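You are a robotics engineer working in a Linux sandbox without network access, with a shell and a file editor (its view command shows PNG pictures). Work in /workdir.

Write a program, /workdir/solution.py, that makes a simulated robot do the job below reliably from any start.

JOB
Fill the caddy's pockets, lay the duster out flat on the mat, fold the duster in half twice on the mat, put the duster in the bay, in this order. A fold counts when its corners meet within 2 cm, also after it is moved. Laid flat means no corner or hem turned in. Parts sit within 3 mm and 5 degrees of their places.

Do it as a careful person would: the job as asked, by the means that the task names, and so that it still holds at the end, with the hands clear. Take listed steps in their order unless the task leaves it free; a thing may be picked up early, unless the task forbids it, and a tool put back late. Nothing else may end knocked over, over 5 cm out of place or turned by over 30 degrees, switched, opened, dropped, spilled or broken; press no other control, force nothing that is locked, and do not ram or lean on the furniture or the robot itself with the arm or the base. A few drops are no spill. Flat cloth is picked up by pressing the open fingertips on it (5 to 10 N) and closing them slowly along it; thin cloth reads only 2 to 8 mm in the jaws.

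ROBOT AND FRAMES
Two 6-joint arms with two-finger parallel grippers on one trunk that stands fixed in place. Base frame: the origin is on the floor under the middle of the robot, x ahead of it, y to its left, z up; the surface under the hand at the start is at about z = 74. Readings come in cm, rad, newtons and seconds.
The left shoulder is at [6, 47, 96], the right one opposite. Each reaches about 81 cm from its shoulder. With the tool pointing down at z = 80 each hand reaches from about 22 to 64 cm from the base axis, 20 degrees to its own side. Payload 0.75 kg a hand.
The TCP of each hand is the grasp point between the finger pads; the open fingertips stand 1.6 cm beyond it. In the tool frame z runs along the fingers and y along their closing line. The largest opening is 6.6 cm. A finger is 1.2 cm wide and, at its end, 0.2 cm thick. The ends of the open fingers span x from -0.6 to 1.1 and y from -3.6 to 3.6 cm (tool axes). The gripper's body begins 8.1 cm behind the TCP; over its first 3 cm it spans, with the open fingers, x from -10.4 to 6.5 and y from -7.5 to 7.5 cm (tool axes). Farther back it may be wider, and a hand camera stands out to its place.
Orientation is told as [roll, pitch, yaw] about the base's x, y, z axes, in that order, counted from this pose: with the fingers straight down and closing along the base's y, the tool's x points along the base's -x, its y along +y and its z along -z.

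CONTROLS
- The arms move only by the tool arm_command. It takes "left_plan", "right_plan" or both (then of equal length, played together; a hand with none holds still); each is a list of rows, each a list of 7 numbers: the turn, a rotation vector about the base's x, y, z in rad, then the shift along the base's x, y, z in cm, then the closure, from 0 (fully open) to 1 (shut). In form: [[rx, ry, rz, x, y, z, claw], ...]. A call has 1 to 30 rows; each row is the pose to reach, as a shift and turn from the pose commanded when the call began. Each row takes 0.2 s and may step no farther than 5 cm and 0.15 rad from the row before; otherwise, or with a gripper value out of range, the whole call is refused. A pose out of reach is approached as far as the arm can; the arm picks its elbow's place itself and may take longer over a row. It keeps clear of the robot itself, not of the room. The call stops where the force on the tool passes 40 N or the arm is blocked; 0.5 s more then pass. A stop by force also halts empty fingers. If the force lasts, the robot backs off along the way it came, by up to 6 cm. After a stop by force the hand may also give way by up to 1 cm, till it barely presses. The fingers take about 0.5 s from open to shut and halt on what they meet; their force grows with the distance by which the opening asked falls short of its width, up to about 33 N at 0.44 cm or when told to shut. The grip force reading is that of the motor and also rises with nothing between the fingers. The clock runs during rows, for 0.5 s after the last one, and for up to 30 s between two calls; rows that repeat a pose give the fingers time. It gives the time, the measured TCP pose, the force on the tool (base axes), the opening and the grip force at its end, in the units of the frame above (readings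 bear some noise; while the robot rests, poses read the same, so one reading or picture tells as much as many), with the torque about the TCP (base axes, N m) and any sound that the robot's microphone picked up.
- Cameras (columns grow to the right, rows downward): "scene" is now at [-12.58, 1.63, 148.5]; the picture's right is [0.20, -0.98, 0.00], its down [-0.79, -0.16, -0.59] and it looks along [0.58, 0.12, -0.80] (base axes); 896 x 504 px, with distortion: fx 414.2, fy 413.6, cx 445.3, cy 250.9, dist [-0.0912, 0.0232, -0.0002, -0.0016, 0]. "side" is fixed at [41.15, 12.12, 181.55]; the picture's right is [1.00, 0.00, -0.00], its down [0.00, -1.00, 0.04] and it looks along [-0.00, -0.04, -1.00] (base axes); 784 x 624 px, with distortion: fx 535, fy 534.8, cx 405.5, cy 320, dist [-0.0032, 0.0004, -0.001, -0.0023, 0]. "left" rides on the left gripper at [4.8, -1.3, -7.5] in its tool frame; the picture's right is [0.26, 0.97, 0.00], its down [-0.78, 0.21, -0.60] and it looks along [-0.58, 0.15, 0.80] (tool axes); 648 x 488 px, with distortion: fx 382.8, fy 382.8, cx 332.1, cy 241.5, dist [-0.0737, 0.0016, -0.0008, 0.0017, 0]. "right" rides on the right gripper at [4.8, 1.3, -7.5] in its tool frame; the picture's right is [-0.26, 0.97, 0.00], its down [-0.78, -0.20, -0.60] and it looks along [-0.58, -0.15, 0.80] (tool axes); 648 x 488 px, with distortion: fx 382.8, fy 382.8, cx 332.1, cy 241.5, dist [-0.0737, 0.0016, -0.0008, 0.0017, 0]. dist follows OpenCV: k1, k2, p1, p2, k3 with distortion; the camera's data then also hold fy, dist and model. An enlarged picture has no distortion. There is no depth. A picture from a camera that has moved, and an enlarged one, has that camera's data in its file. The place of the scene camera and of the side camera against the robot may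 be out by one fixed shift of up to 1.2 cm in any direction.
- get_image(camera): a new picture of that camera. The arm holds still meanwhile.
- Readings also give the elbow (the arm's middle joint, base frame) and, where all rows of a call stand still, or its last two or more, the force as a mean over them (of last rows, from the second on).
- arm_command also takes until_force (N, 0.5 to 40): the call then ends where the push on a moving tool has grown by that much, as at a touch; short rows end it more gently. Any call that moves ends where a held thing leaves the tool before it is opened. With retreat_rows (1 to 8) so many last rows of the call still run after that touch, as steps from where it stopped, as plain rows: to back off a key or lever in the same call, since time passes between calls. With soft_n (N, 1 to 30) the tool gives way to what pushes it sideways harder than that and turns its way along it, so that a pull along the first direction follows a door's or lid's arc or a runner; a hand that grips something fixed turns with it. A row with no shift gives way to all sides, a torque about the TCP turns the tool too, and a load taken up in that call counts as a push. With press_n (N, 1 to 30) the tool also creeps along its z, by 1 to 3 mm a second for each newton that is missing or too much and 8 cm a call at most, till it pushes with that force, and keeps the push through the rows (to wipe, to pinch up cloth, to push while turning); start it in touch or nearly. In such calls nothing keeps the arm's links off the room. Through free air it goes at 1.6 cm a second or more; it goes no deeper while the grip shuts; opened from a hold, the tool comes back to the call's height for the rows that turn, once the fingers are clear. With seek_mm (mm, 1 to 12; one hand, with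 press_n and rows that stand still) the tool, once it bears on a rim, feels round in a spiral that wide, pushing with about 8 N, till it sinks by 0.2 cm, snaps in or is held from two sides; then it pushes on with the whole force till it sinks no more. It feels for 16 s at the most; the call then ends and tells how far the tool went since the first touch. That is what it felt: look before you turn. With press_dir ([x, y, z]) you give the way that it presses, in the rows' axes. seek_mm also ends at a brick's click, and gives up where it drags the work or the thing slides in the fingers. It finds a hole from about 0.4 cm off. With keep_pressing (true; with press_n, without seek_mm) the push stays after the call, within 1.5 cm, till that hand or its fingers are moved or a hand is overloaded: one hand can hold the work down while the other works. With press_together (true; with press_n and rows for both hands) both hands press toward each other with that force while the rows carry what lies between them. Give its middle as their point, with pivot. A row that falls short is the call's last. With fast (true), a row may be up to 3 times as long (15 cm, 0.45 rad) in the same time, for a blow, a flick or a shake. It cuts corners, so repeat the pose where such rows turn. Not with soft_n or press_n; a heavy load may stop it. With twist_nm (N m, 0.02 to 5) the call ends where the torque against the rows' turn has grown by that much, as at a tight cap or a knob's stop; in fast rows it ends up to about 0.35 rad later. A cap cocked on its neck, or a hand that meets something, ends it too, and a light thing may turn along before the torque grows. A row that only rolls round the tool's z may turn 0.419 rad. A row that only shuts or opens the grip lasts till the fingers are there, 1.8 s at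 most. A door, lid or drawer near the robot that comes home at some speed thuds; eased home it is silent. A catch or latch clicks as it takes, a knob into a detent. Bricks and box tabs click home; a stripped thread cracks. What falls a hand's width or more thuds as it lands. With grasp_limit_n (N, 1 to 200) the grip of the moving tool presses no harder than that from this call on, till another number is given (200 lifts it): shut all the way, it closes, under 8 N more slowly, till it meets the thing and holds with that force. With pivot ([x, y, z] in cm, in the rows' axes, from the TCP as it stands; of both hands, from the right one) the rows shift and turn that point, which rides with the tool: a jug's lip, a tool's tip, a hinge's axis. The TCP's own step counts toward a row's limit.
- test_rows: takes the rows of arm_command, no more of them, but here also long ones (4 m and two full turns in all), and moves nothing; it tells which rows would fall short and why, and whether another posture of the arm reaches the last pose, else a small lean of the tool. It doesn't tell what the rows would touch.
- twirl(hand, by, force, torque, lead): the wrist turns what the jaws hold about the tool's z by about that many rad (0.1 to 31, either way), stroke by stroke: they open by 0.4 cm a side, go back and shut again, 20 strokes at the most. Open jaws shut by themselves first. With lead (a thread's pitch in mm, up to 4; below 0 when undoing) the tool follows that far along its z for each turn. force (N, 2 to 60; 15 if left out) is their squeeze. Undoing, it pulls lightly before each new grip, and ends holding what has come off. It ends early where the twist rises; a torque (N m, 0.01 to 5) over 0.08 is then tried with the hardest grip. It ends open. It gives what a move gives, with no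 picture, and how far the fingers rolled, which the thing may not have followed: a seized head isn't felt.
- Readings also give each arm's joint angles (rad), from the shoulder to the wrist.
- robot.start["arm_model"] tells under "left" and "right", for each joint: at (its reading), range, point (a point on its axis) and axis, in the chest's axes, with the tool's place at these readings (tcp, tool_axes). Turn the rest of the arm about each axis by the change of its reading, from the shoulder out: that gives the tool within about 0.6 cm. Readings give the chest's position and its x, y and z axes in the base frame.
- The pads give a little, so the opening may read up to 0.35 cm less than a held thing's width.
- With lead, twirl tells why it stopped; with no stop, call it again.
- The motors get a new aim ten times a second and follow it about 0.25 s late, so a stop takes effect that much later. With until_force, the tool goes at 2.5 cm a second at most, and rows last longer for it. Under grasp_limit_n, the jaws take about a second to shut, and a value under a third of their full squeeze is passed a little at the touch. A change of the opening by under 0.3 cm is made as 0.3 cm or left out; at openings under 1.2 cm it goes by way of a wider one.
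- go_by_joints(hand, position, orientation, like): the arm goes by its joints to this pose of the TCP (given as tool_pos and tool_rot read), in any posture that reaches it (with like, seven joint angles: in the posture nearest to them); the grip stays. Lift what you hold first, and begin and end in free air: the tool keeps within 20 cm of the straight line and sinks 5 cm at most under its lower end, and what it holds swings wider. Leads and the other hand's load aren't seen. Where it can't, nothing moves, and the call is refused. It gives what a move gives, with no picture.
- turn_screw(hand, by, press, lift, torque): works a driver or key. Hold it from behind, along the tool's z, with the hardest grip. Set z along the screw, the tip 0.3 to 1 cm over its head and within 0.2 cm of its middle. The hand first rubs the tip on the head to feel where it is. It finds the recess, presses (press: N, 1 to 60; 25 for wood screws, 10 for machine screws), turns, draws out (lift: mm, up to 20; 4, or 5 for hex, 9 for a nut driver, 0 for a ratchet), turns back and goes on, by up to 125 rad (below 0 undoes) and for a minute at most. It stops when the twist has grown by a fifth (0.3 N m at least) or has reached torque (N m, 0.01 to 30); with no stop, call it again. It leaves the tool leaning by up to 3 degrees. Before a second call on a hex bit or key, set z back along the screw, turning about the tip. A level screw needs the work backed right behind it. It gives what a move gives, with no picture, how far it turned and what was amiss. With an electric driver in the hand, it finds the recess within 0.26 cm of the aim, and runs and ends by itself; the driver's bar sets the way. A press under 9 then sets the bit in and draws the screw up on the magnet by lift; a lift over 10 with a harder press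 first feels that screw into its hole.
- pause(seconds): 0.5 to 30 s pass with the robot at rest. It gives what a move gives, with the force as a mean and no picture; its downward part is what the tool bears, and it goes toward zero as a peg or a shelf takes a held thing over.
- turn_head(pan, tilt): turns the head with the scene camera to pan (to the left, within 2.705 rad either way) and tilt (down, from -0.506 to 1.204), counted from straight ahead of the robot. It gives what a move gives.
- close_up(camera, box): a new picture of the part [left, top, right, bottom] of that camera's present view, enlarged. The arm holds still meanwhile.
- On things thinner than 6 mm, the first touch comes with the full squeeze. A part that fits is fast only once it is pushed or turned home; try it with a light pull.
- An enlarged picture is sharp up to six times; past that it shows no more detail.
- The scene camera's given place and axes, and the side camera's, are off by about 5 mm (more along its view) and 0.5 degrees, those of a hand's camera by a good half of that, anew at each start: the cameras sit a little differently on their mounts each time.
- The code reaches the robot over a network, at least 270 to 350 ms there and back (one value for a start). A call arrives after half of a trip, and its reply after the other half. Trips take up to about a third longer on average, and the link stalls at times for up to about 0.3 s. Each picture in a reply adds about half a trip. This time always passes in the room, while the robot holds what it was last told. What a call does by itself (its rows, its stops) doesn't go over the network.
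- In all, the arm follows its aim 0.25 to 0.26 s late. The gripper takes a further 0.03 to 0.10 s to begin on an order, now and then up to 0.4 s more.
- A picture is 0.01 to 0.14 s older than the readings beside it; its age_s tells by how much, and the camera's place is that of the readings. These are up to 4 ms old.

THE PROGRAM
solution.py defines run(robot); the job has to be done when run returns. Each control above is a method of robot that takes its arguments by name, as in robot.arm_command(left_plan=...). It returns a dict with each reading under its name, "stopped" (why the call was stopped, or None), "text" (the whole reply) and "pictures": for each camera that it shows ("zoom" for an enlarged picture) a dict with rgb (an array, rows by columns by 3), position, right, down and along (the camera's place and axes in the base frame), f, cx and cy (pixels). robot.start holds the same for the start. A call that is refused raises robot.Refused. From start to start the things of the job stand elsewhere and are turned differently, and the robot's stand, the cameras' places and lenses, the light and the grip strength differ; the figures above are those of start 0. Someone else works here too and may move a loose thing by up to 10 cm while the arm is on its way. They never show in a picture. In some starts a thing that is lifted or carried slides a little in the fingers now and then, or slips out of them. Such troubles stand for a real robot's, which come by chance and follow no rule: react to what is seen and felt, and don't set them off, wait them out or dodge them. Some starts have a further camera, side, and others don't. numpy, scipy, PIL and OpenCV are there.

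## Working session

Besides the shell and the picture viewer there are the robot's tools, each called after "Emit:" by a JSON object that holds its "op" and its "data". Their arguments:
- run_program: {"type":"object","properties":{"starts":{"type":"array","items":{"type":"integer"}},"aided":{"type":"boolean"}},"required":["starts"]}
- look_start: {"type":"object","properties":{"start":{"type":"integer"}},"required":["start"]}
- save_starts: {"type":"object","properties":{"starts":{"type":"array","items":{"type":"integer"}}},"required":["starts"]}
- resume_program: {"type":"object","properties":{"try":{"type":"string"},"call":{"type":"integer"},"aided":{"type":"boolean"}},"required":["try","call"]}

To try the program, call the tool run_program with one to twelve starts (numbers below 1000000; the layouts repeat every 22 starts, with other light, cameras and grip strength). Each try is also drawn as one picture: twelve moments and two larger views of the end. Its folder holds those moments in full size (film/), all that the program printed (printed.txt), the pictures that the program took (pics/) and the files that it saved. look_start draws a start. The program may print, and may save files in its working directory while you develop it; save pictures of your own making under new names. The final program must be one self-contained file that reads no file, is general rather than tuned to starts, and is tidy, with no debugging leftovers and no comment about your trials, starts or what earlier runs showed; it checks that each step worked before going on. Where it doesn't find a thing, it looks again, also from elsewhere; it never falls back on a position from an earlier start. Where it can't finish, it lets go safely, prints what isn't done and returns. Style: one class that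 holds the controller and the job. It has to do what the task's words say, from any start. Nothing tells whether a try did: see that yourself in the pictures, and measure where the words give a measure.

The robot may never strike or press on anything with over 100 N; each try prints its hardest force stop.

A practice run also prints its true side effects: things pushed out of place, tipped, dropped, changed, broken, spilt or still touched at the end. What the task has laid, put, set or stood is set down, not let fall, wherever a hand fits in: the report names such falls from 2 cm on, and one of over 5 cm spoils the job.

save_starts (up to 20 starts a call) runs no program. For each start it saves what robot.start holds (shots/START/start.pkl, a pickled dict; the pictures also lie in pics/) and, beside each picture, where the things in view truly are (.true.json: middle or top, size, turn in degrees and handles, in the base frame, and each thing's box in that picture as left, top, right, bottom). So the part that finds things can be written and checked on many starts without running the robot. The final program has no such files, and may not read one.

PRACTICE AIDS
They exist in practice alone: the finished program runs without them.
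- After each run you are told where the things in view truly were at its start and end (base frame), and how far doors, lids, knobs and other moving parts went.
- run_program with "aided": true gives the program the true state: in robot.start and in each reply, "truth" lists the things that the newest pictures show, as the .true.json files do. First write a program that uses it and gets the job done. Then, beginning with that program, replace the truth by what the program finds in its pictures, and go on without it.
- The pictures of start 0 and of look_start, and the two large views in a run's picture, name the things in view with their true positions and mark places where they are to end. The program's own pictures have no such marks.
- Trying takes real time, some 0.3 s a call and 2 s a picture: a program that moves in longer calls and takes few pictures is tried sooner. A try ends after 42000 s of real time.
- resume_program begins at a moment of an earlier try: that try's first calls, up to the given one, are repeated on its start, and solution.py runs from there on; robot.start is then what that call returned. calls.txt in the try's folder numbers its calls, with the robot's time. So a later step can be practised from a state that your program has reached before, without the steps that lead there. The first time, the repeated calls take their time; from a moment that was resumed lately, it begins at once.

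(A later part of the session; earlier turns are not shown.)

```bash
cd /workdir && cat src/f_duster.py | head -420
```

```text
    # ------------------------------------------------------------ handling cloth

    def tip(self, hand):
        place, axes = self.pose(hand)
        return place + tip_offset(axes)

    def is_clear(self, place, axes, gap):
        """Whether the gripper keeps off the table, the robot's deck and the back of the bench."""
        points = body(place, axes, gap)
        x, height = points[:, 0], points[:, 2] - TABLE
        base = min(norm(points[:, :2] - arm.shoulder[:2]).min() for arm in self.arms.values())
        return not (np.any(height[16:] < 0.7) or np.any((x < 18.3) & (height < 9.5)) or base < 11.8
                    or np.any((x > self.mat.centre[0] + 22 + 0.3 * height) & (height < 28)))

    def stance(self, hand, spot, yaw, lean=0.0, gap=4.5, roll=0.0):
        """A pose with the fingertips at the spot, leaning as near to the given angle as can be."""
        blocks = [block for block in self.blocks() if block[2] > FLOOR]
        for tried in sorted(np.arange(-0.5, 0.78, 0.06), key=lambda angle: abs(angle - lean)):
            pose = tip_pose(spot, tool_axes(yaw, tried, roll))
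            if reaches(self.arms[hand], *pose) and self.is_clear(*pose, gap) and clearance(body(*pose, gap), blocks) > 0.8:
                return pose
        return None

    def reaching(self, hand, spot, height, axes, ahead=(1.0, 0.0)):
        """A pose with the fingertips at the spot. As far as need be, they tip ahead or away from the shoulder."""
        spot = at_height(spot, height)
        out = unit((spot - self.arms[hand].shoulder)[:2])
        twist = wrap(heading(out) - heading(-across(axes[:2, 1])))
        for short, (tip, tilt, share) in product(np.arange(0, 30, 1.5), WAYS_TO_REACH):
            tipped = turn(level(-tilt * across(out))) @ turn(level(-tip * across(ahead))) @ about_z(share * twist) @ axes
            pose = tip_pose(spot - level(short * out), tipped)
            if reaches(self.arms[hand], *pose) and self.is_clear(*pose, 0.0):
                return pose
        return self.goal(hand)

    def tipped(self, hand, spot, height, axes, tipping):
        """A waypoint with as much of this further turn of the tool as the arm allows."""
        for part in np.linspace(1, 0, 21):
            pose = tip_pose(at_height(spot, height), turn(part * np.array(tipping)) @ axes)
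            if reaches(self.arms[hand], *pose) and self.is_clear(*pose, 0.0):
                return spot, height, pose[1]
        return spot, height, turn(tipping) @ axes

    def carry(self, paths, speed=14.0, **options):
        """Lead the fingertips through waypoints (spot, height, axes)."""
        return self.travel({hand: [self.reaching(hand, *point) for point in path] for hand, path in paths.items()},
                           speed=speed, **options)

    def lay_down(self, paths, speed=14.0):
        """Carry the fingertips down through waypoints, making up on the way for how high they really are."""
        for points in zip(*paths.values()):
            poses = {hand: self.reaching(hand, *point) for hand, point in zip(paths, points)}
            self.travel({hand: [(place + (self.goal(hand)[0] - self.pose(hand)[0]) * UP, axes)]
                         for hand, (place, axes) in poses.items()}, speed=speed)

    def correct(self, poses, deeper=0.0):
        """Add what the tools lack of these poses to their command."""
        paths = {}
        for hand, (place, axes) in poses.items():
            now, goal = self.pose(hand), self.goal(hand)
            paths[hand] = [(goal[0] + place - now[0] - deeper * UP, axes @ now[1].T @ goal[1])]
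        self.travel(paths, speed=6, rest=1)

    def come_down(self, poses, gap, clear=8.0):
        """Bring open fingers over these poses, and gently down into them."""
        paths = {}
        for hand, (place, axes) in poses.items():
            start = self.goal(hand)[0]
            paths[hand] = [(np.r_[start[:2], max(start[2], place[2] + clear)],), (place + clear * UP, axes, gap),
                           (place + 1.5 * UP,)]
        self.travel(paths, rest=1)
        self.correct(poses, -0.6)
        self.correct(poses)

    def gather(self, slides, stride=0.65, lead=0, **options):
        """Shut the fingers slowly along the cloth, while each hand slides as given, so many rows ahead of them."""
        paths = {}
        for hand, slide in slides.items():
            place, gap = self.goal(hand)[0], self.gap[hand]
            steps = [gap] * (4 if options else 1) + list(np.arange(gap - stride, 1.58, -stride)) + [1.3, 0.55, 0.0]
            paths[hand] = [(place + slide * (1 - later / gap), None, step)
                           for step, later in zip(steps, steps[lead:] + [0.0] * lead)]
        if not self.travel(paths, **options):
            self.travel({hand: [(None, None, 0.0)] for hand in slides}, rest=2)

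    def holds_cloth(self, hand):
        return self.opening(hand) > 0.08

    def take_up(self, hands):
        """Raise a pinch a little, and grip anew where the fingers have jammed short of full force."""
        low = {hand: self.pose(hand)[0] for hand in hands}
        self.travel({hand: [(self.goal(hand)[0] + 2.8 * UP,)] for hand in hands}, speed=8, rest=1)
        for hand in hands:
            self.aim[hand][0][2] = self.reading(hand)[0][2] + 0.7
        for _ in range(3):
            weak = [hand for hand in hands if self.holds_cloth(hand) and self.state[hand + "_grasp_force"] < 12]
            if not weak:
                break
            self.travel({hand: [(low[hand] + 0.3 * UP,), (), (None, None, 1.3), (None, None, 0.0), self.goal(hand)]
                         for hand in weak}, rest=1)

    def pinch(self, poses, gap=4.5, inward=None):
        """Press the open fingertips on the cloth and pinch it up. True if every hand has it.

        Of two hands, each keeps its inner finger still, so that they don't pull against one another.
        A hand that comes up empty tries again, harder, and a little nearer to the inward point.
        """
        middle, empty = np.mean([place for place, _ in poses.values()], 0), dict(poses)
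        for force in (4, 7, 9):
            self.come_down(empty, gap)
            self.gather({hand: level(axes[:, 1]) * (axes[:, 1] @ unit(level(middle - place))) * (gap / 2 - 0.1)
                         for hand, (place, axes) in empty.items()}, **pressing(force))
            self.take_up(empty)
            empty = {hand: (place if inward is None else place + level(unit(inward - place[:2])), axes)
                     for hand, (place, axes) in empty.items() if not self.holds_cloth(hand)}
            if not empty:
                break
        failed = [place[:2] for hand, (place, _) in poses.items() if not self.holds_cloth(hand)]
        self.missed = self.missed[-4:] + failed if failed else []
        return not failed

    def straddle(self, poses, gap=5.0, clear=6.0):
        """Shut the fingers on what stands up between them, without pressing on the cloth below."""
        self.come_down(poses, gap, clear)
        self.gather({hand: 0.0 for hand in poses})
        self.take_up(poses)

    def lift_off(self, *hands):
        """Take hands that have been pressing straight up from where they have got to."""
        for hand in hands:
            self.aim[hand] = self.reading(hand)
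        self.park(*hands)

    def draw_along(self, hand, spot, shift, floor=0.0):
        """Press the shut fingers on the cloth and draw it along as it lies. False if that is out of reach."""
        shoulder = self.arms[hand].shoulder[:2]
        farthest = max((spot, spot + shift), key=lambda point: norm(point - shoulder))
        pose = self.stance(hand, at_height(farthest, floor + 0.4), heading(farthest - shoulder), gap=0.0)
        if pose is None:
            return False
        self.come_down({hand: (pose[0] + level(spot - farthest), pose[1])}, 0.0, 5.0)
        self.travel({hand: [()] * 6 + [(self.goal(hand)[0] + level(shift + 0.4 * unit(shift)),)]},
                    speed=7, rest=1, **pressing(3))
        self.lift_off(hand)
        return True

    def draw_right(self, shape, y):
        """Draw folded cloth to the right as it lies, till its middle is no farther left than this. Its new shape."""
        for _ in range(3):
            if shape is None or shape.centre[1] < y + 1.5:
                break
            spot = shape.corners[2:].mean(0) + 5 * across(toward(shape.yaw))
            any(self.draw_along(hand, spot, np.array([0, y - shape.centre[1]])) for hand in (RIGHT, LEFT))
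            shape = self.see_shape()
        return shape

    def smooth_out(self, sweeps, further=0.0):
        """Set pinches down and open the fingers along the cloth, so that it lies flat again."""
        self.correct({hand: (self.pose(hand)[0] + (TABLE + 0.15 - self.tip(hand)[2]) * UP, self.pose(hand)[1])
                      for hand in sweeps}, 0.3)
        self.travel({hand: [(self.goal(hand)[0] + level(sweep), None, 4.5)] for hand, sweep in sweeps.items()}, rows=4, rest=1)
        if further:
            self.travel({hand: [(self.goal(hand)[0] + [0, further * SIDE[hand], 0],)] for hand in sweeps}, speed=6, rest=1)
        self.park(*sweeps)

    def put_back(self, *hands):
        self.smooth_out({hand: np.zeros(2) for hand in hands})

    def let_go(self, hands, sweep):
        """Open the fingers and draw them out of a crease, tipping it over."""
        paths = {}
        for hand in hands:
            place = self.goal(hand)[0]
            paths[hand] = [(None, None, 2.0), (place + 1.3 * UP,), (place + np.r_[sweep, 1.8], None, 3.0),
                           (place + np.r_[1.2 * sweep, 7],)]
        self.travel(paths, speed=8)
        self.park(*hands)

    # ------------------------------------------------------------ opening the duster

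    def see_duster(self):
        """The duster's outline and shape from an enlarged picture, looking round for it if need be."""
        bench, region = square(self.mat.centre, [25, 62]), square(self.work_centre(False), [25, 30])
        for _ in range(3):
            duster = find_duster(self.scene(at_height(region, 0.0)), bench)
            if duster and duster.whole:
                break
            duster = find_duster(self.scene(), bench)
            if duster:
                region = square(duster.centre, 27)
            else:
                self.park(*SIDE)
        for hand, aside in product(SIDE, (10, 30)):
            if duster is None:
                view = self.look_down(hand, self.work_centre(False) + [0, aside * SIDE[hand]])
                duster = view and find_duster(view, bench)
        return duster

    def work_centre(self, on_mat=True):
        """The place for the open duster that both arms reach best: wholly on the mat, or anywhere near it."""
        room = np.full(2, MAT_HALF - CLOTH / 2 - 1.5) if on_mat else np.array([5.5, 14.0])
        return np.clip([43.5, 0.0], self.mat.centre - room, self.mat.centre + room)

    def pinch_near(self, hand, duster, tip, yaw, lean=0.0, within=1.5, room=0.95):
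        """The best pinch at a tip of the outline, with both fingertips this far on the cloth, and its cost."""
        offsets = np.mgrid[-7:7.1:0.35, -7:7.1:0.35].reshape(2, -1).T
        middles = tip.spot + offsets[depth_in(duster.outline, tip.spot + offsets) > room + 0.3]
        for spot in self.missed:
            middles = middles[norm(middles - spot) > 3]
        parallax = np.clip(4 * tip.rough - 0.6, 0, 1.5) * unit(tip.spot - duster.view.place[:2])
        options = []
        for change in np.linspace(-within, within, 13):
            ends = square([0, 0], [0.6, 2.1], yaw + change)
            depth = depth_in(duster.outline, middles + np.vstack([ends, ends + parallax])[:, None]).min(0)
            costs = norm(middles - tip.spot) + 6 * np.maximum(room - depth, 0)
            if len(costs):
                options.append((costs.min() + 3 * abs(change) / (1 + within), middles[costs.argmin()], yaw + change))
        for cost, middle, facing in sorted(options, key=lambda option: option[0]):
            pose = self.stance(hand, at_height(middle, 0.3), facing, lean)
            if pose:
                return Bag(pose=pose, cost=cost)
        return None

    def pinch_pair(self, duster, tips, **options):
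        """Pinches for both hands at two tips, or None. They close along their line if there is room for it."""
        line = np.pi / 2 + wrap(heading(tips[LEFT].spot - tips[RIGHT].spot) - np.pi / 2)
        if abs(line - np.pi / 2) > 1.9:
            return None
        for facing, lean in ((False, 0.0), (True, 0.3), (True, 0.7)):
            grips = {hand: self.pinch_near(hand, duster, tips[hand], line - np.pi * ((hand == LEFT) if facing else 0.5),
                                           lean, **options) for hand in SIDE}
            if all(grips.values()):
                left, right = (grip.pose for grip in grips.values())
                if cdist(body(*left, 4.5), body(*right, 4.5)).min() > 3 and (facing or norm(left[0] - right[0]) > 21):
                    return Bag(poses={LEFT: left, RIGHT: right}, facing=facing, costs=[grip.cost for grip in grips.values()])
        return None

    def hem_pinches(self, duster, shape):
        """Pinches on the near hem of a duster that is mostly open, just in from its corners, or None."""
        if duster.area < 0.76 * CLOTH ** 2 or shape.skew > 0.35 or shape.sides[1] < CLOTH - 3:
            return None
        tips = {}
        for hand, corner in ((LEFT, 1), (RIGHT, 2)):
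            along = unit(shape.corners[3 - corner] - shape.corners[corner])
            axes = np.array([along, SIDE[hand] * across(along)])
            near = duster.outline[norm(duster.outline - shape.corners[corner]) < shape.blunt[corner] + 3]
            tips[hand] = Bag(spot=((near @ axes.T).min(0) + [3.3, 1.1]) @ axes, rough=0.0)
        return self.pinch_pair(duster, tips, within=0.4, room=0.3)

    def best_pair(self, duster, tips, whim):
        """The best two-handed pass that the arms can make, or None. With some whim it isn't always the same."""
        pairs = [(pair_merit(duster, a, b) + whim * self.dice.random(), a, b)
                 for a, b in permutations(tips, 2) if norm(a.spot - b.spot) > 14]
        best = None
        for merit, a, b in sorted(pairs, key=lambda pair: -pair[0])[:24]:
            hold = self.pinch_pair(duster, {LEFT: a, RIGHT: b}) if best is None or merit > best.merit else None
            if hold:
                hold.merit = merit - 0.02 * sum(max(cost - 3.5, 0) for cost in hold.costs)
                hold.way = np.sign((duster.centre - a.spot) @ across(a.spot - b.spot))
                if best is None or hold.merit > best.merit:
                    best = hold
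        return best

    def best_single(self, duster, tips):
        """The tip that is most likely a corner, as a hand and its pinch."""
        for tip in sorted(tips, key=lambda tip: -tip.odds - 0.02 * norm(tip.spot - duster.centre)):
            for hand in SIDE:
                grip = self.pinch_near(hand, duster, tip, heading(tip.spot - self.arms[hand].shoulder[:2]))
                if grip:
                    return hand, grip.pose
        return None

    def apart(self, hold, lines):
        """Waypoints for both hands at the ends of level lines (centre, height, and heading if not along y)."""
        paths, lean = {hand: [] for hand in SIDE}, float(np.interp(hold.width, [12, 22], [0.75, 0.3]))
        for (centre, height, *line), hand in product(lines, SIDE):
            line = line[0] if line else np.pi / 2
            axes = tool_axes(line - np.pi * (hand == LEFT), lean) if hold.facing else tool_axes(line - np.pi / 2)
            paths[hand].append((centre + SIDE[hand] * hold.width / 2 * toward(line), height, axes))
        return paths

    def hand_span(self):
        return float(norm(self.tip(LEFT) - self.tip(RIGHT)))

    def hang_between(self, hold, centre, height, **options):
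        """Lift what both hands hold, and swing it square to the robot."""
        left, right = self.tip(LEFT)[:2], self.tip(RIGHT)[:2]
        start, twist = (left + right) / 2, wrap(heading(left - right) - np.pi / 2)
        hold.width = self.hand_span() + 0.8
        self.carry(self.apart(hold, [(start + part ** 2 * (centre - start), part * height, np.pi / 2 + twist * (1 - part ** 2))
                                     for part in np.linspace(0.25, 1, 4)]), **options)

    def pull_taut(self, hold, centre, height):
        """Draw the hands apart till the cloth holds them back."""
        while hold.width < 42 and hold.width - self.hand_span() < 1.7 and all(map(self.holds_cloth, SIDE)):
            hold.width += 2.0
            self.carry(self.apart(hold, [(centre, height)]), rest=1)
        hold.width = self.hand_span() + 0.8

    def spread(self, duster, hold, way, on_mat):
        """Hang the duster between both hands and lay it down, moving this way along x."""
        if not self.pinch(hold.poses, 4.5 if hold.facing else 4.3, duster.centre):
            self.put_back(*SIDE)
            return
        way = np.array([way, 0])
        self.hang_between(hold, self.work_centre(False) - 8 * way, 30.0)
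        self.pull_taut(hold, self.work_centre(False) - 8 * way, 30.0)
        end = self.work_centre(on_mat) + (CLOTH / 2 - (6.0 if hold.facing else 1.8)) * way
        end[1] = max(end[1], self.mat.centre[1] - 25 + hold.width / 2)
        self.laid = [end + [0, side * hold.width / 2] for side in (1, -1)]
        self.carry(self.apart(hold, [(end - 31 * way, 28.0)]), rest=3)
        self.lay_down(self.apart(hold, [(end - 17 * way, 15.0), (end - 4.5 * way, 4.2)]))
        hold.width -= 0.0 if hold.facing else min(2.4, hold.width - 17.5)
        self.lay_down(self.apart(hold, [(end, 1.0)]))
        if hold.facing:
            self.smooth_out({hand: 2.6 * way for hand in SIDE})
        else:
            self.smooth_out({hand: 0.8 * way + [0, 2 * SIDE[hand]] for hand in SIDE}, 1.5)

    def trail(self, duster, hand, pose):
        """Hang the duster from one pinch, so that it untwists, and trail it across the bench."""
        if not self.pinch({hand: pose}, inward=duster.centre):
            self.park(hand)
            return
        start, end = self.work_centre(False) + {LEFT: [[1, -16], [-6, 22]], RIGHT: [[11, 14], [-10, -12]]}[hand]
        axes = tool_axes(heading(start - self.arms[hand].shoulder[:2]))
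        self.carry({hand: [(self.tip(hand), 15.0, pose[1]), ((self.tip(hand)[:2] + start) / 2, 36.0, axes),
                           (start, 36.0, axes)]}, speed=16)
        self.lay_down({hand: [(start + part * (end - start), height, axes)
                              for part, height in ((0.5, 19.0), (0.9, 4.5), (1.0, 1.5))]})
        self.smooth_out({hand: 1.5 * unit(end - start)})
        self.laid = [end, end]

    def bend_back(self, shape, corner):
        """Grip a corner that stands up by its faces and bend it the other way, so that it stays flat."""
        inward, options = bisector(shape, corner), []
        spot = shape.corners[corner] + 1.9 * inward
        for hand, side in product(SIDE, (1, -1)):
            yaw, shoulder = heading(side * across(inward)), self.arms[hand].shoulder[:2]
            pose, twist = self.stance(hand, at_height(spot, 0.45), yaw, gap=5.0), abs(wrap(yaw - heading(spot - shoulder)))
            if pose and twist < 2.2:
                options.append((twist + 3 * abs(pose[1][2, 0]) + 0.05 * norm(spot + 12 * inward - shoulder), hand, pose))
        if not options:
            return False
        _, hand, pose = min(options, key=itemgetter(0))
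        self.straddle({hand: pose})
        if not self.holds_cloth(hand):
            self.park(hand)
            return True
        for stroke in (((2, 6), (8, 6), (12, 2), (13, 0.7)), ((9, 5), (3, 4.5), (-0.5, 2), (-0.5, 0.8))):
            points = [(spot + reach * inward, height, pose[1]) for reach, height in stroke]
            self.carry({hand: points[:-1]}, speed=12)
            self.lay_down({hand: points[-1:]}, 6)
        self.let_go([hand], -1.5 * inward)
        return True

    def tug(self, shape):
        """Draw out a pleat that shortens one side of an otherwise open duster. False if there is none."""
        side = int(shape.sides.argmin())
        lack, ends = CLOTH - shape.sides[side], [side, (side + 1) % 4]
        if not 0.8 < lack < 5.5 or np.sort(shape.sides)[1] < CLOTH - 1.3 or shape.blunt.max() > 1.5:
            return False
        short, other = sorted(ends, key=lambda corner: norm(shape.corners[corner] - shape.corners[corner - 2]))
        spot = shape.corners[short] + 2.8 * bisector(shape, short)
        shift = (lack + 0.3) * unit(shape.corners[short] - shape.corners[other])
        return self.draw_along(LEFT if spot[1] > 0 else RIGHT, spot, shift)

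    def open_further(self, duster, passes):
        """One pass toward a flat duster, chosen by how it lies and by the passes before it. Its kind.

        A corner or hem that is tucked under stays so until the duster has been turned over.
        """
        shape, kinds = duster.shape, [kind for kind, _ in passes]
        corner = standing_corner(duster, shape)
        if corner is not None and "bend" not in kinds[-1:] and self.bend_back(shape, corner):
            return "bend"
        if "tug" not in kinds[-2:] and self.tug(shape):
            return "tug"
        circling = len(kinds) >= 9 and "rough" not in kinds[-9:]
        hold = None if circling or self.laid is None else self.hem_pinches(duster, shape)
        if hold:
            trailing = cdist(shape.corners, np.linspace(*self.laid, 20)).min(1) > 15
            spreads = [kind for kind in kinds if kind not in ("bend", "tug")]
            tucked = np.any(shape.blunt[trailing] > 1.15) and spreads[-1:] != ["turn"]
            turning = tucked or spreads[-2:] == ["hem", "hem"]
            self.spread(duster, hold, 1 if turning else -1, not turning)
            return "turn" if turning else "hem"
        areas = [area for _, area in passes[-3:]]
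        stuck = len(areas) == 3 and duster.area < min(areas[0] + 20, 0.7 * CLOTH ** 2) and "trail" not in kinds[-3:]
        tips = outline_tips(duster, self.laid)
        hold = None if stuck or self.laid is None else self.best_pair(duster, tips, 0.1 * min(kinds[-3:].count("rough"), 2))
        if hold:
            self.spread(duster, hold, hold.way, False)
            return "rough"
        single = self.best_single(duster, tips)
        if single:
            self.trail(duster, *single)
        return "trail"

    def draw_onto_mat(self, shape):
        """Draw the flat duster to its place by a spot near its leading hem, chosen so that it ends square."""
        rim = square([0, 0], CLOTH / 2 - 2.3)
        options = []
        for home in np.linspace(rim, np.roll(rim, -1, 0), 6, endpoint=False).reshape(-1, 2):
            arm = about_z(shape.yaw)[:2, :2] @ home
            shift = self.work_centre() + home - shape.centre - arm
            yaw = shape.yaw + across(arm) @ shift / (arm @ arm + 125 + norm(shift) * norm(arm) / 2)
            options.append((10 * abs(yaw) - 3 * unit(arm) @ unit(shift), shape.centre + arm, shift))
        return any(self.draw_along(LEFT if spot[1] + shift[1] / 2 > 0 else RIGHT, spot, shift)
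                   for _, spot, shift in sorted(options, key=itemgetter(0))[:6])

    def lay_flat(self):
        """Open the duster pass by pass till it lies flat on the mat. The pinches for its first fold, or None."""
        passes, draws = [], 0
        while self.time_spent() < 1:
            duster = self.see_duster()
            if duster is None:
                return None
            if is_flat(duster.shape):
```

```bash
cd /workdir && sed -n 420,660p src/f_duster.py; cat dev/fake.py; cat dev/t62.py; cat dev/build.py; cat dev/ed.py
```

```text
            if is_flat(duster.shape):
                poses = self.first_fold_pinches(duster.shape)
                if poses:
                    return poses
                draws += 1
                if draws % 4 and self.draw_onto_mat(duster.shape):
                    continue
            passes.append((self.open_further(duster, passes), duster.area))
        return None

    def time_spent(self):
        return (time.time() - self.began) / TIME_LIMIT

    # ------------------------------------------------------------ folding

    def is_on_mat(self, shape, over=0.5):
        return bool(np.abs((shape.corners - self.mat.centre) @ about_z(self.mat.yaw)[:2, :2]).max() < MAT_HALF + over)

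    def first_fold_pinches(self, shape):
        """Pinches at both ends of the flat duster's middle line, or None if it doesn't lie right."""
        if not self.is_on_mat(shape) or abs(shape.yaw) > 0.35:
            return None
        ends, yaws = middle_line(shape)
        poses = {hand: self.stance(hand, at_height(ends[hand] + 2.2 * toward(yaws[hand]), 0.3), yaws[hand], 0.3)
                 for hand in SIDE}
        return poses if all(poses.values()) else None

    def fold_lengthwise(self, poses):
        """Hang the duster from its middle line and lay it down with the crease toward the robot."""
        if not self.pinch(poses):
            self.put_back(*SIDE)
            return
        hold, end = Bag(facing=True), np.array([max(self.mat.centre[0] - 14, 34.0), self.work_centre()[1]])
        self.hang_between(hold, end + [21, 0], 19.0, speed=10, rest=3)
        paths = self.apart(hold, [(end + [before, 0], height) for before, height, _ in FIRST_LAY])
        paths = {hand: [self.tipped(hand, *point, [0, -tilt, 0]) for point, (*_, tilt) in zip(path, FIRST_LAY)]
                 for hand, path in paths.items()}
        self.carry({hand: path[:1] for hand, path in paths.items()}, speed=10, rest=3)
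        self.lay_down({hand: path[1:] for hand, path in paths.items()}, 10)
        self.let_go(SIDE, np.array([-3.5, 0]))
        self.laid = [end + [0, side * hold.width / 2] for side in (1, -1)]

    def grip_across(self, hand, strip):
        """Take the strip by its middle. True if the hand has both its layers, and no more.

        A pinch takes only the upper layer, except at the crease. So a ridge is raised there first;
        it runs across both layers, and the fingers then close on it at the strip's middle.
        """
        middle, crease = strip.corners.mean(0), strip.corners[1:3].mean(0) + 1.2 * toward(strip.yaw)
        crease = self.stance(hand, at_height(crease + [0, LOWER_EXTRA], 0.3), strip.yaw, gap=WIDE_GAP)
        ridge = self.stance(hand, at_height(middle + [0, LOWER_EXTRA], 0.45), strip.yaw)
        if not (crease and ridge and self.pinch({hand: crease}, WIDE_GAP, middle)):
            self.park(hand)
            return False
        low = crease[0]
        self.travel({hand: [(low + 4 * UP,), (low + 0.5 * UP,), (None, None, 2.0), (low + 6 * UP,)]}, speed=7)
        self.straddle({hand: ridge}, 4.5, 5.0)
        if not FOUR_PLIES <= self.opening(hand) < 2 * FOUR_PLIES:
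            self.put_back(hand)
            return False
        return True

    def fold_across(self, hand):
        """Hang the strip from its middle and lay it down with the new crease toward the caddy."""
        end = np.maximum(self.mat.centre + [-9.5, 1.0 if hand == LEFT else -12.0], [38, 6 if hand == LEFT else -18])
        path = [(*self.tipped(hand, end + [0, before], height, tool_axes(0.0), [roll, 0, 0]), (0, -SIDE[hand]))
                for before, height, roll in SECOND_LAY]
        self.carry({hand: [(self.tip(hand), 11.0, self.goal(hand)[1]), path[0]]}, speed=10, rest=3)
        self.lay_down({hand: path[1:]}, 10)
        self.let_go([hand], np.array([0, -3.5]))
        self.laid = [end + [side * CLOTH / 4, 0] for side in (1, -1)]

    def see_shape(self):
        duster = self.see_duster()
        return duster and duster.shape

    def fold_strip(self, strip):
        """Fold the strip in half with the nearer hand. False if it couldn't be gripped."""
        for _ in range(2):
            if not (strip and has_shape(strip, CLOTH / 2, CLOTH - 2.5, 4.0)):
                break
            hand = LEFT if strip.centre[1] > 1.5 else RIGHT
            if self.grip_across(hand, strip):
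                self.fold_across(hand)
                return True
            strip = self.see_shape()
        return False

    def see_corner_gap(self, packet, floor=0.0):
        """How far apart the packet's corners lie, as a hand's camera shows them from beyond its open side."""
        if not is_packet(packet):
            return np.inf
        for side, lean, hand in product(np.radians(np.arange(60, 181, 15)), (0.4, 0.2, 0.0, -0.2), SIDE):
            axes = tool_axes(side + np.pi, lean)
            place = at_height(packet.corners[0], 0.5) - axes @ (HAND_CAMERA + [-8, 0, 26])
            path = [(place + 5 * UP, axes), (place, axes)]
            if all(reaches(self.arms[hand], *pose) and self.is_clear(*pose, FULL_GAP) for pose in path):
                self.travel({hand: path}, speed=22, rest=3)
                view = self.glance(hand)
                self.park(hand)
                return corner_gap(view, packet, floor)
        return corner_gap(self.scene(at_height(square(packet.centre, 13), floor)), packet, floor)

    def is_neat(self, gap):
        """Whether corners this far apart will do. As time runs short, a worse packet is better than none."""
        return gap < CORNER_GAP / max(1 - self.time_spent() ** 4, 0.01)

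    def shake_out(self):
        """Begin to open a packet that isn't neat, by the corner of its top layer."""
        duster = self.see_duster()
        single = duster and self.best_single(duster, [Bag(spot=duster.shape.corners[0], rough=0.0, odds=1.0)])
        if single:
            self.trail(duster, *single)

    def fold_twice(self):
        """Lay the duster flat and fold it, beginning anew where a fold goes wrong. The packet's shape, or None."""
        for poses in iter(self.lay_flat, None):
            self.fold_lengthwise(poses)
            strip = self.see_shape()
            if strip and is_strip(strip) and self.is_on_mat(strip) and self.fold_strip(strip):
                packet = self.see_shape()
                if packet and self.is_on_mat(packet, 1.5) and self.is_neat(self.see_corner_gap(packet)):
                    return packet
                self.shake_out()
        return None

    # ------------------------------------------------------------ stowing

    def bay_centre(self):
        return placed(self.caddy, [BAY_MIDDLE, 0, 0])[:2]

    def scoop(self, packet):
        """Grip the packet at its last crease: one finger pins it while the other slides in. True with all layers."""
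        gap, inward = 4.1, across(toward(packet.yaw))
        spot = at_height(packet.corners[2:].mean(0) + 0.75 * inward, 0.4)
        pose = self.stance(RIGHT, spot, packet.yaw, gap=gap, roll=0.05)
        if pose is None:
            return False
        self.come_down({RIGHT: pose}, gap, 5.0)
        self.gather({RIGHT: level(gap / 2 * inward)}, 0.5, 1, **pressing(3))
        self.take_up([RIGHT])
        if self.opening(RIGHT) < FOUR_PLIES:
            self.lay_down({RIGHT: [(self.tip(RIGHT), 1.2, pose[1])]}, 6)
            self.let_go([RIGHT], -2.0 * inward)
            return False
        return True

    def lay_in_bay(self, packet):
        """Lead the packet low over the bench, so that its layers keep together, and into the bay."""
        yaw, start = heading(self.caddy[1][:, 0]), self.tip(RIGHT)[:2]
        end, back = self.bay_centre() + about_z(yaw)[:2, :2] @ [0.6, -5.7], across(toward(yaw))
        self.carry({RIGHT: [(start + [0.2 * (end[0] - start[0]), -3], 4.0, tool_axes(packet.yaw, 0.0, 0.3), back),
                            ([end[0], max(start[1] - 14, end[1] + 25)], 6.0, tool_axes(yaw, 0.0, 0.6), back)]}, speed=10)
        self.lay_down({RIGHT: [(end + before * back, height, tool_axes(yaw, 0.0, 0.6), back)
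                               for before, height in ((20, 7.0), (8, 7.0), (2.5, 4.6), (0, 1.7))]}, 9)
        self.let_go([RIGHT], -2.0 * back)

    def see_in_bay(self):
        """The shape of the duster in the bay as the hand's camera shows it, or None."""
        bay, yaw = self.bay_centre(), heading(self.caddy[1][:, 0])
        view = self.look_down(RIGHT, bay)
        duster = view and find_duster(view, square(bay + toward(yaw), BAY_HALF + 2, yaw), FLOOR + 0.4)
        return duster and duster.shape

    def settle_in_bay(self):
        """The packet's shape if it lies within the bay, else None. One that touches a wall is drawn off it first."""
        for over in (-0.2, 0.2, 0.5):
            packet = self.see_in_bay()
            if not is_packet(packet):
                break
            if (np.abs((packet.outline - self.bay_centre()) @ self.caddy[1][:2, :2]) - BAY_HALF).max() < over:
                return packet
            self.draw_along(RIGHT, packet.centre, self.bay_centre() - packet.centre, FLOOR)
        return None

    def stow(self, packet):
        """Put the packet in the bay. Its shape there, or None."""
        packet = self.draw_right(packet, 4.5)
        for _ in range(5):
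            if not is_packet(packet):
                break
            if self.locate_caddy() and self.scoop(packet):
                self.lay_in_bay(packet)
                return self.settle_in_bay()
            packet = self.see_shape()
        return None

    # ------------------------------------------------------------ the whole job

    def prepare(self):
        """Level the scene camera and calibrate both arms on the mat."""
        self.park(LEFT, RIGHT)
        if not self.find_table():
            return False
        for hand in (RIGHT, LEFT):
            calibrated = self.calibrate(hand)
            self.park(hand)
            if not calibrated:
                return False
        return True

    def unseated(self):
        """The names of the parts that weren't last seen in their pockets."""
        return ", ".join(part.name for part in PARTS if self.caddy is None or not self.is_seated(part))

    def finish_duster(self):
        """Fold and stow the duster, beginning anew till it lies neatly in the bay. What is left undone, or None."""
        for packet in iter(self.fold_twice, None):
            gap = self.see_corner_gap(self.stow(packet), FLOOR)
            if self.is_neat(gap):
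                return f"a neat fold, as the corners seem to lie {gap:.1f} cm apart" if gap > CORNER_GAP else None
            self.shake_out()
        return "laying the duster flat, folding it twice and putting it in the bay"

    def work(self):
        """Do the steps in their order. What is left undone, or None."""
        if not self.prepare():
            return "all of the job, as the mat wasn't seen well enough"
        if not self.fill_caddy():
            return f"filling the pockets ({self.unseated()}), and all the steps with the duster"
        left_undone = self.finish_duster()
        if left_undone is None and self.survey() and self.unseated():
            return f"keeping the pockets filled ({self.unseated()})"
        return left_undone


def run(robot):
    job = CaddyJob(robot)
    left_undone = job.work()
    job.park(LEFT, RIGHT)
    print(f"Not done: {left_undone}." if left_undone else "The job is done, as far as the cameras show.")
"a kinematic stand-in for the robot, to catch errors in dev code"
import sys; sys.path.insert(0,'/workdir/dev')
from dbg import *
class Fake:
    def __init__(s,n,pics):
        s.start=pickle.load(open(f'/workdir/shots/{n}/start.pkl','rb')); s.st={k:v for k,v in s.start.items() if k!='pictures'}; s.pics=pics; s.rows=0
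    def reply(s,**k): return {**s.st,'stopped':None,'text':'','pictures':{},**k}
    def arm_command(s,**k):
        for h in SIDE:
            if h+'_plan' in k:
                P=np.array(k[h+'_plan']); assert len(P)<=30; D=np.diff(np.vstack([np.zeros(7),P]),axis=0); assert norm(D[:,3:6]).max()<5.01
                r=P[-1]; s.st[h+'_tool_pos']=np.array(s.st[h+'_tool_pos'])+r[3:6]
                s.st[h+'_tool_rot']=(Rotation.from_rotvec(r[:3])*Rotation.from_euler('xyz',s.st[h+'_tool_rot'])).as_euler('xyz')
                s.st[h+'_opening']=max(.4,(1-r[6])*FULL_GAP); s.st[h+'_grasp_force']=30
        s.st['t']+=.2*len(P)+.9; return s.reply()
    def pause(s,seconds): return s.reply()
    def turn_head(s,**k): return s.reply()
    def get_image(s,camera,**k):
        e=s.pics[0]; return s.reply(pictures={camera:{**e['pic'],'rgb':cv2.imread(e['file'])[:,:,::-1].copy()}},truth=list(e['truth'].values()))
    def close_up(s,camera,box):
        r=s.get_image(camera); r['pictures']['zoom']=r['pictures'][camera]; return r
def fake(cls,n,run,calls):
    os.makedirs(f'/tmp/f_start{n}',exist_ok=True); os.chdir(f'/tmp/f_start{n}')
    E={e['n']:e for e in loadlog(run)}; r=Fake(n,[E[calls[0]]]); j=cls(r); e=E[calls[0]]
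    j.mat,j.scene_fix,j.arms=e['mat'],e['fix'],e['arms']; j.frame['scene']=pickle.load(open(f'/workdir/cache/{n}.pkl','rb'))[3]; j.plan={}; j.park(L,R_)
    return j,r,E
import sys; sys.path.insert(0,'/workdir/dev')
from fake import *
import job
Fake.Refused=ValueError
NEW=((29,16.5,.6),(28,14.8,.6),(20,12.6,.8),(11.5,9.8,1.05),(3.2,5.5,1.25),(1.5,3.2,1.1),(.6,1.3,.85))
for n in(0,1,6,14,9,13):
    log=loadlog(f'098_start{n}'); j,r,E=fake(Dbg,n,f'098_start{n}',[log[-1]['n']])
    for hand in SIDE:
        if hand==RIGHT and j.work_centre()[1]>4: continue
        if hand==LEFT and j.work_centre()[1]<-1: continue
        end=np.maximum(j.mat.centre+[-9.5,1.0 if hand==LEFT else -12.0],[38,6 if hand==LEFT else -18])
        print(n,hand,'mat',j.mat.centre,'work',j.work_centre(),'end',end)
        for name,P in(('old',SECOND_LAY),('new',NEW)):
            out=[]
            for b,h,roll in P:
                pose=j.reaching(hand,*j.tipped(hand,end+[0,b],h,tool_axes(0.),[roll,0,0]),(0,-SIDE[hand])); tip=pose[0]+tip_offset(pose[1])
                out.append('(%.1f %.1f r%.2f l%.2f)'%(*(tip[:2]-end),np.arcsin(pose[1][1,2]),np.arcsin(pose[1][0,2])))
            print('   ',name,*out)
import glob
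src=''.join(open(f).read() for f in sorted(glob.glob('/workdir/src/[a-z]_*.py')))
open('/workdir/dev/job.py','w').write(src)
def sub(f,a,b,n=1):
    s=open(f).read(); assert s.count(a)==n,(f,a[:60],s.count(a)); open(f,'w').write(s.replace(a,b))
def between(f,a,b,new):
    s=open(f).read(); i=s.index(a); k=s.index(b,i) if b else len(s); open(f,'w').write(s[:i]+new+s[k:])
A,B,C,D,E,F=[f'/workdir/src/{n}.py' for n in('a_geom','b_cloth','c_parts','d_ctrl','e_caddy','f_duster')]
```

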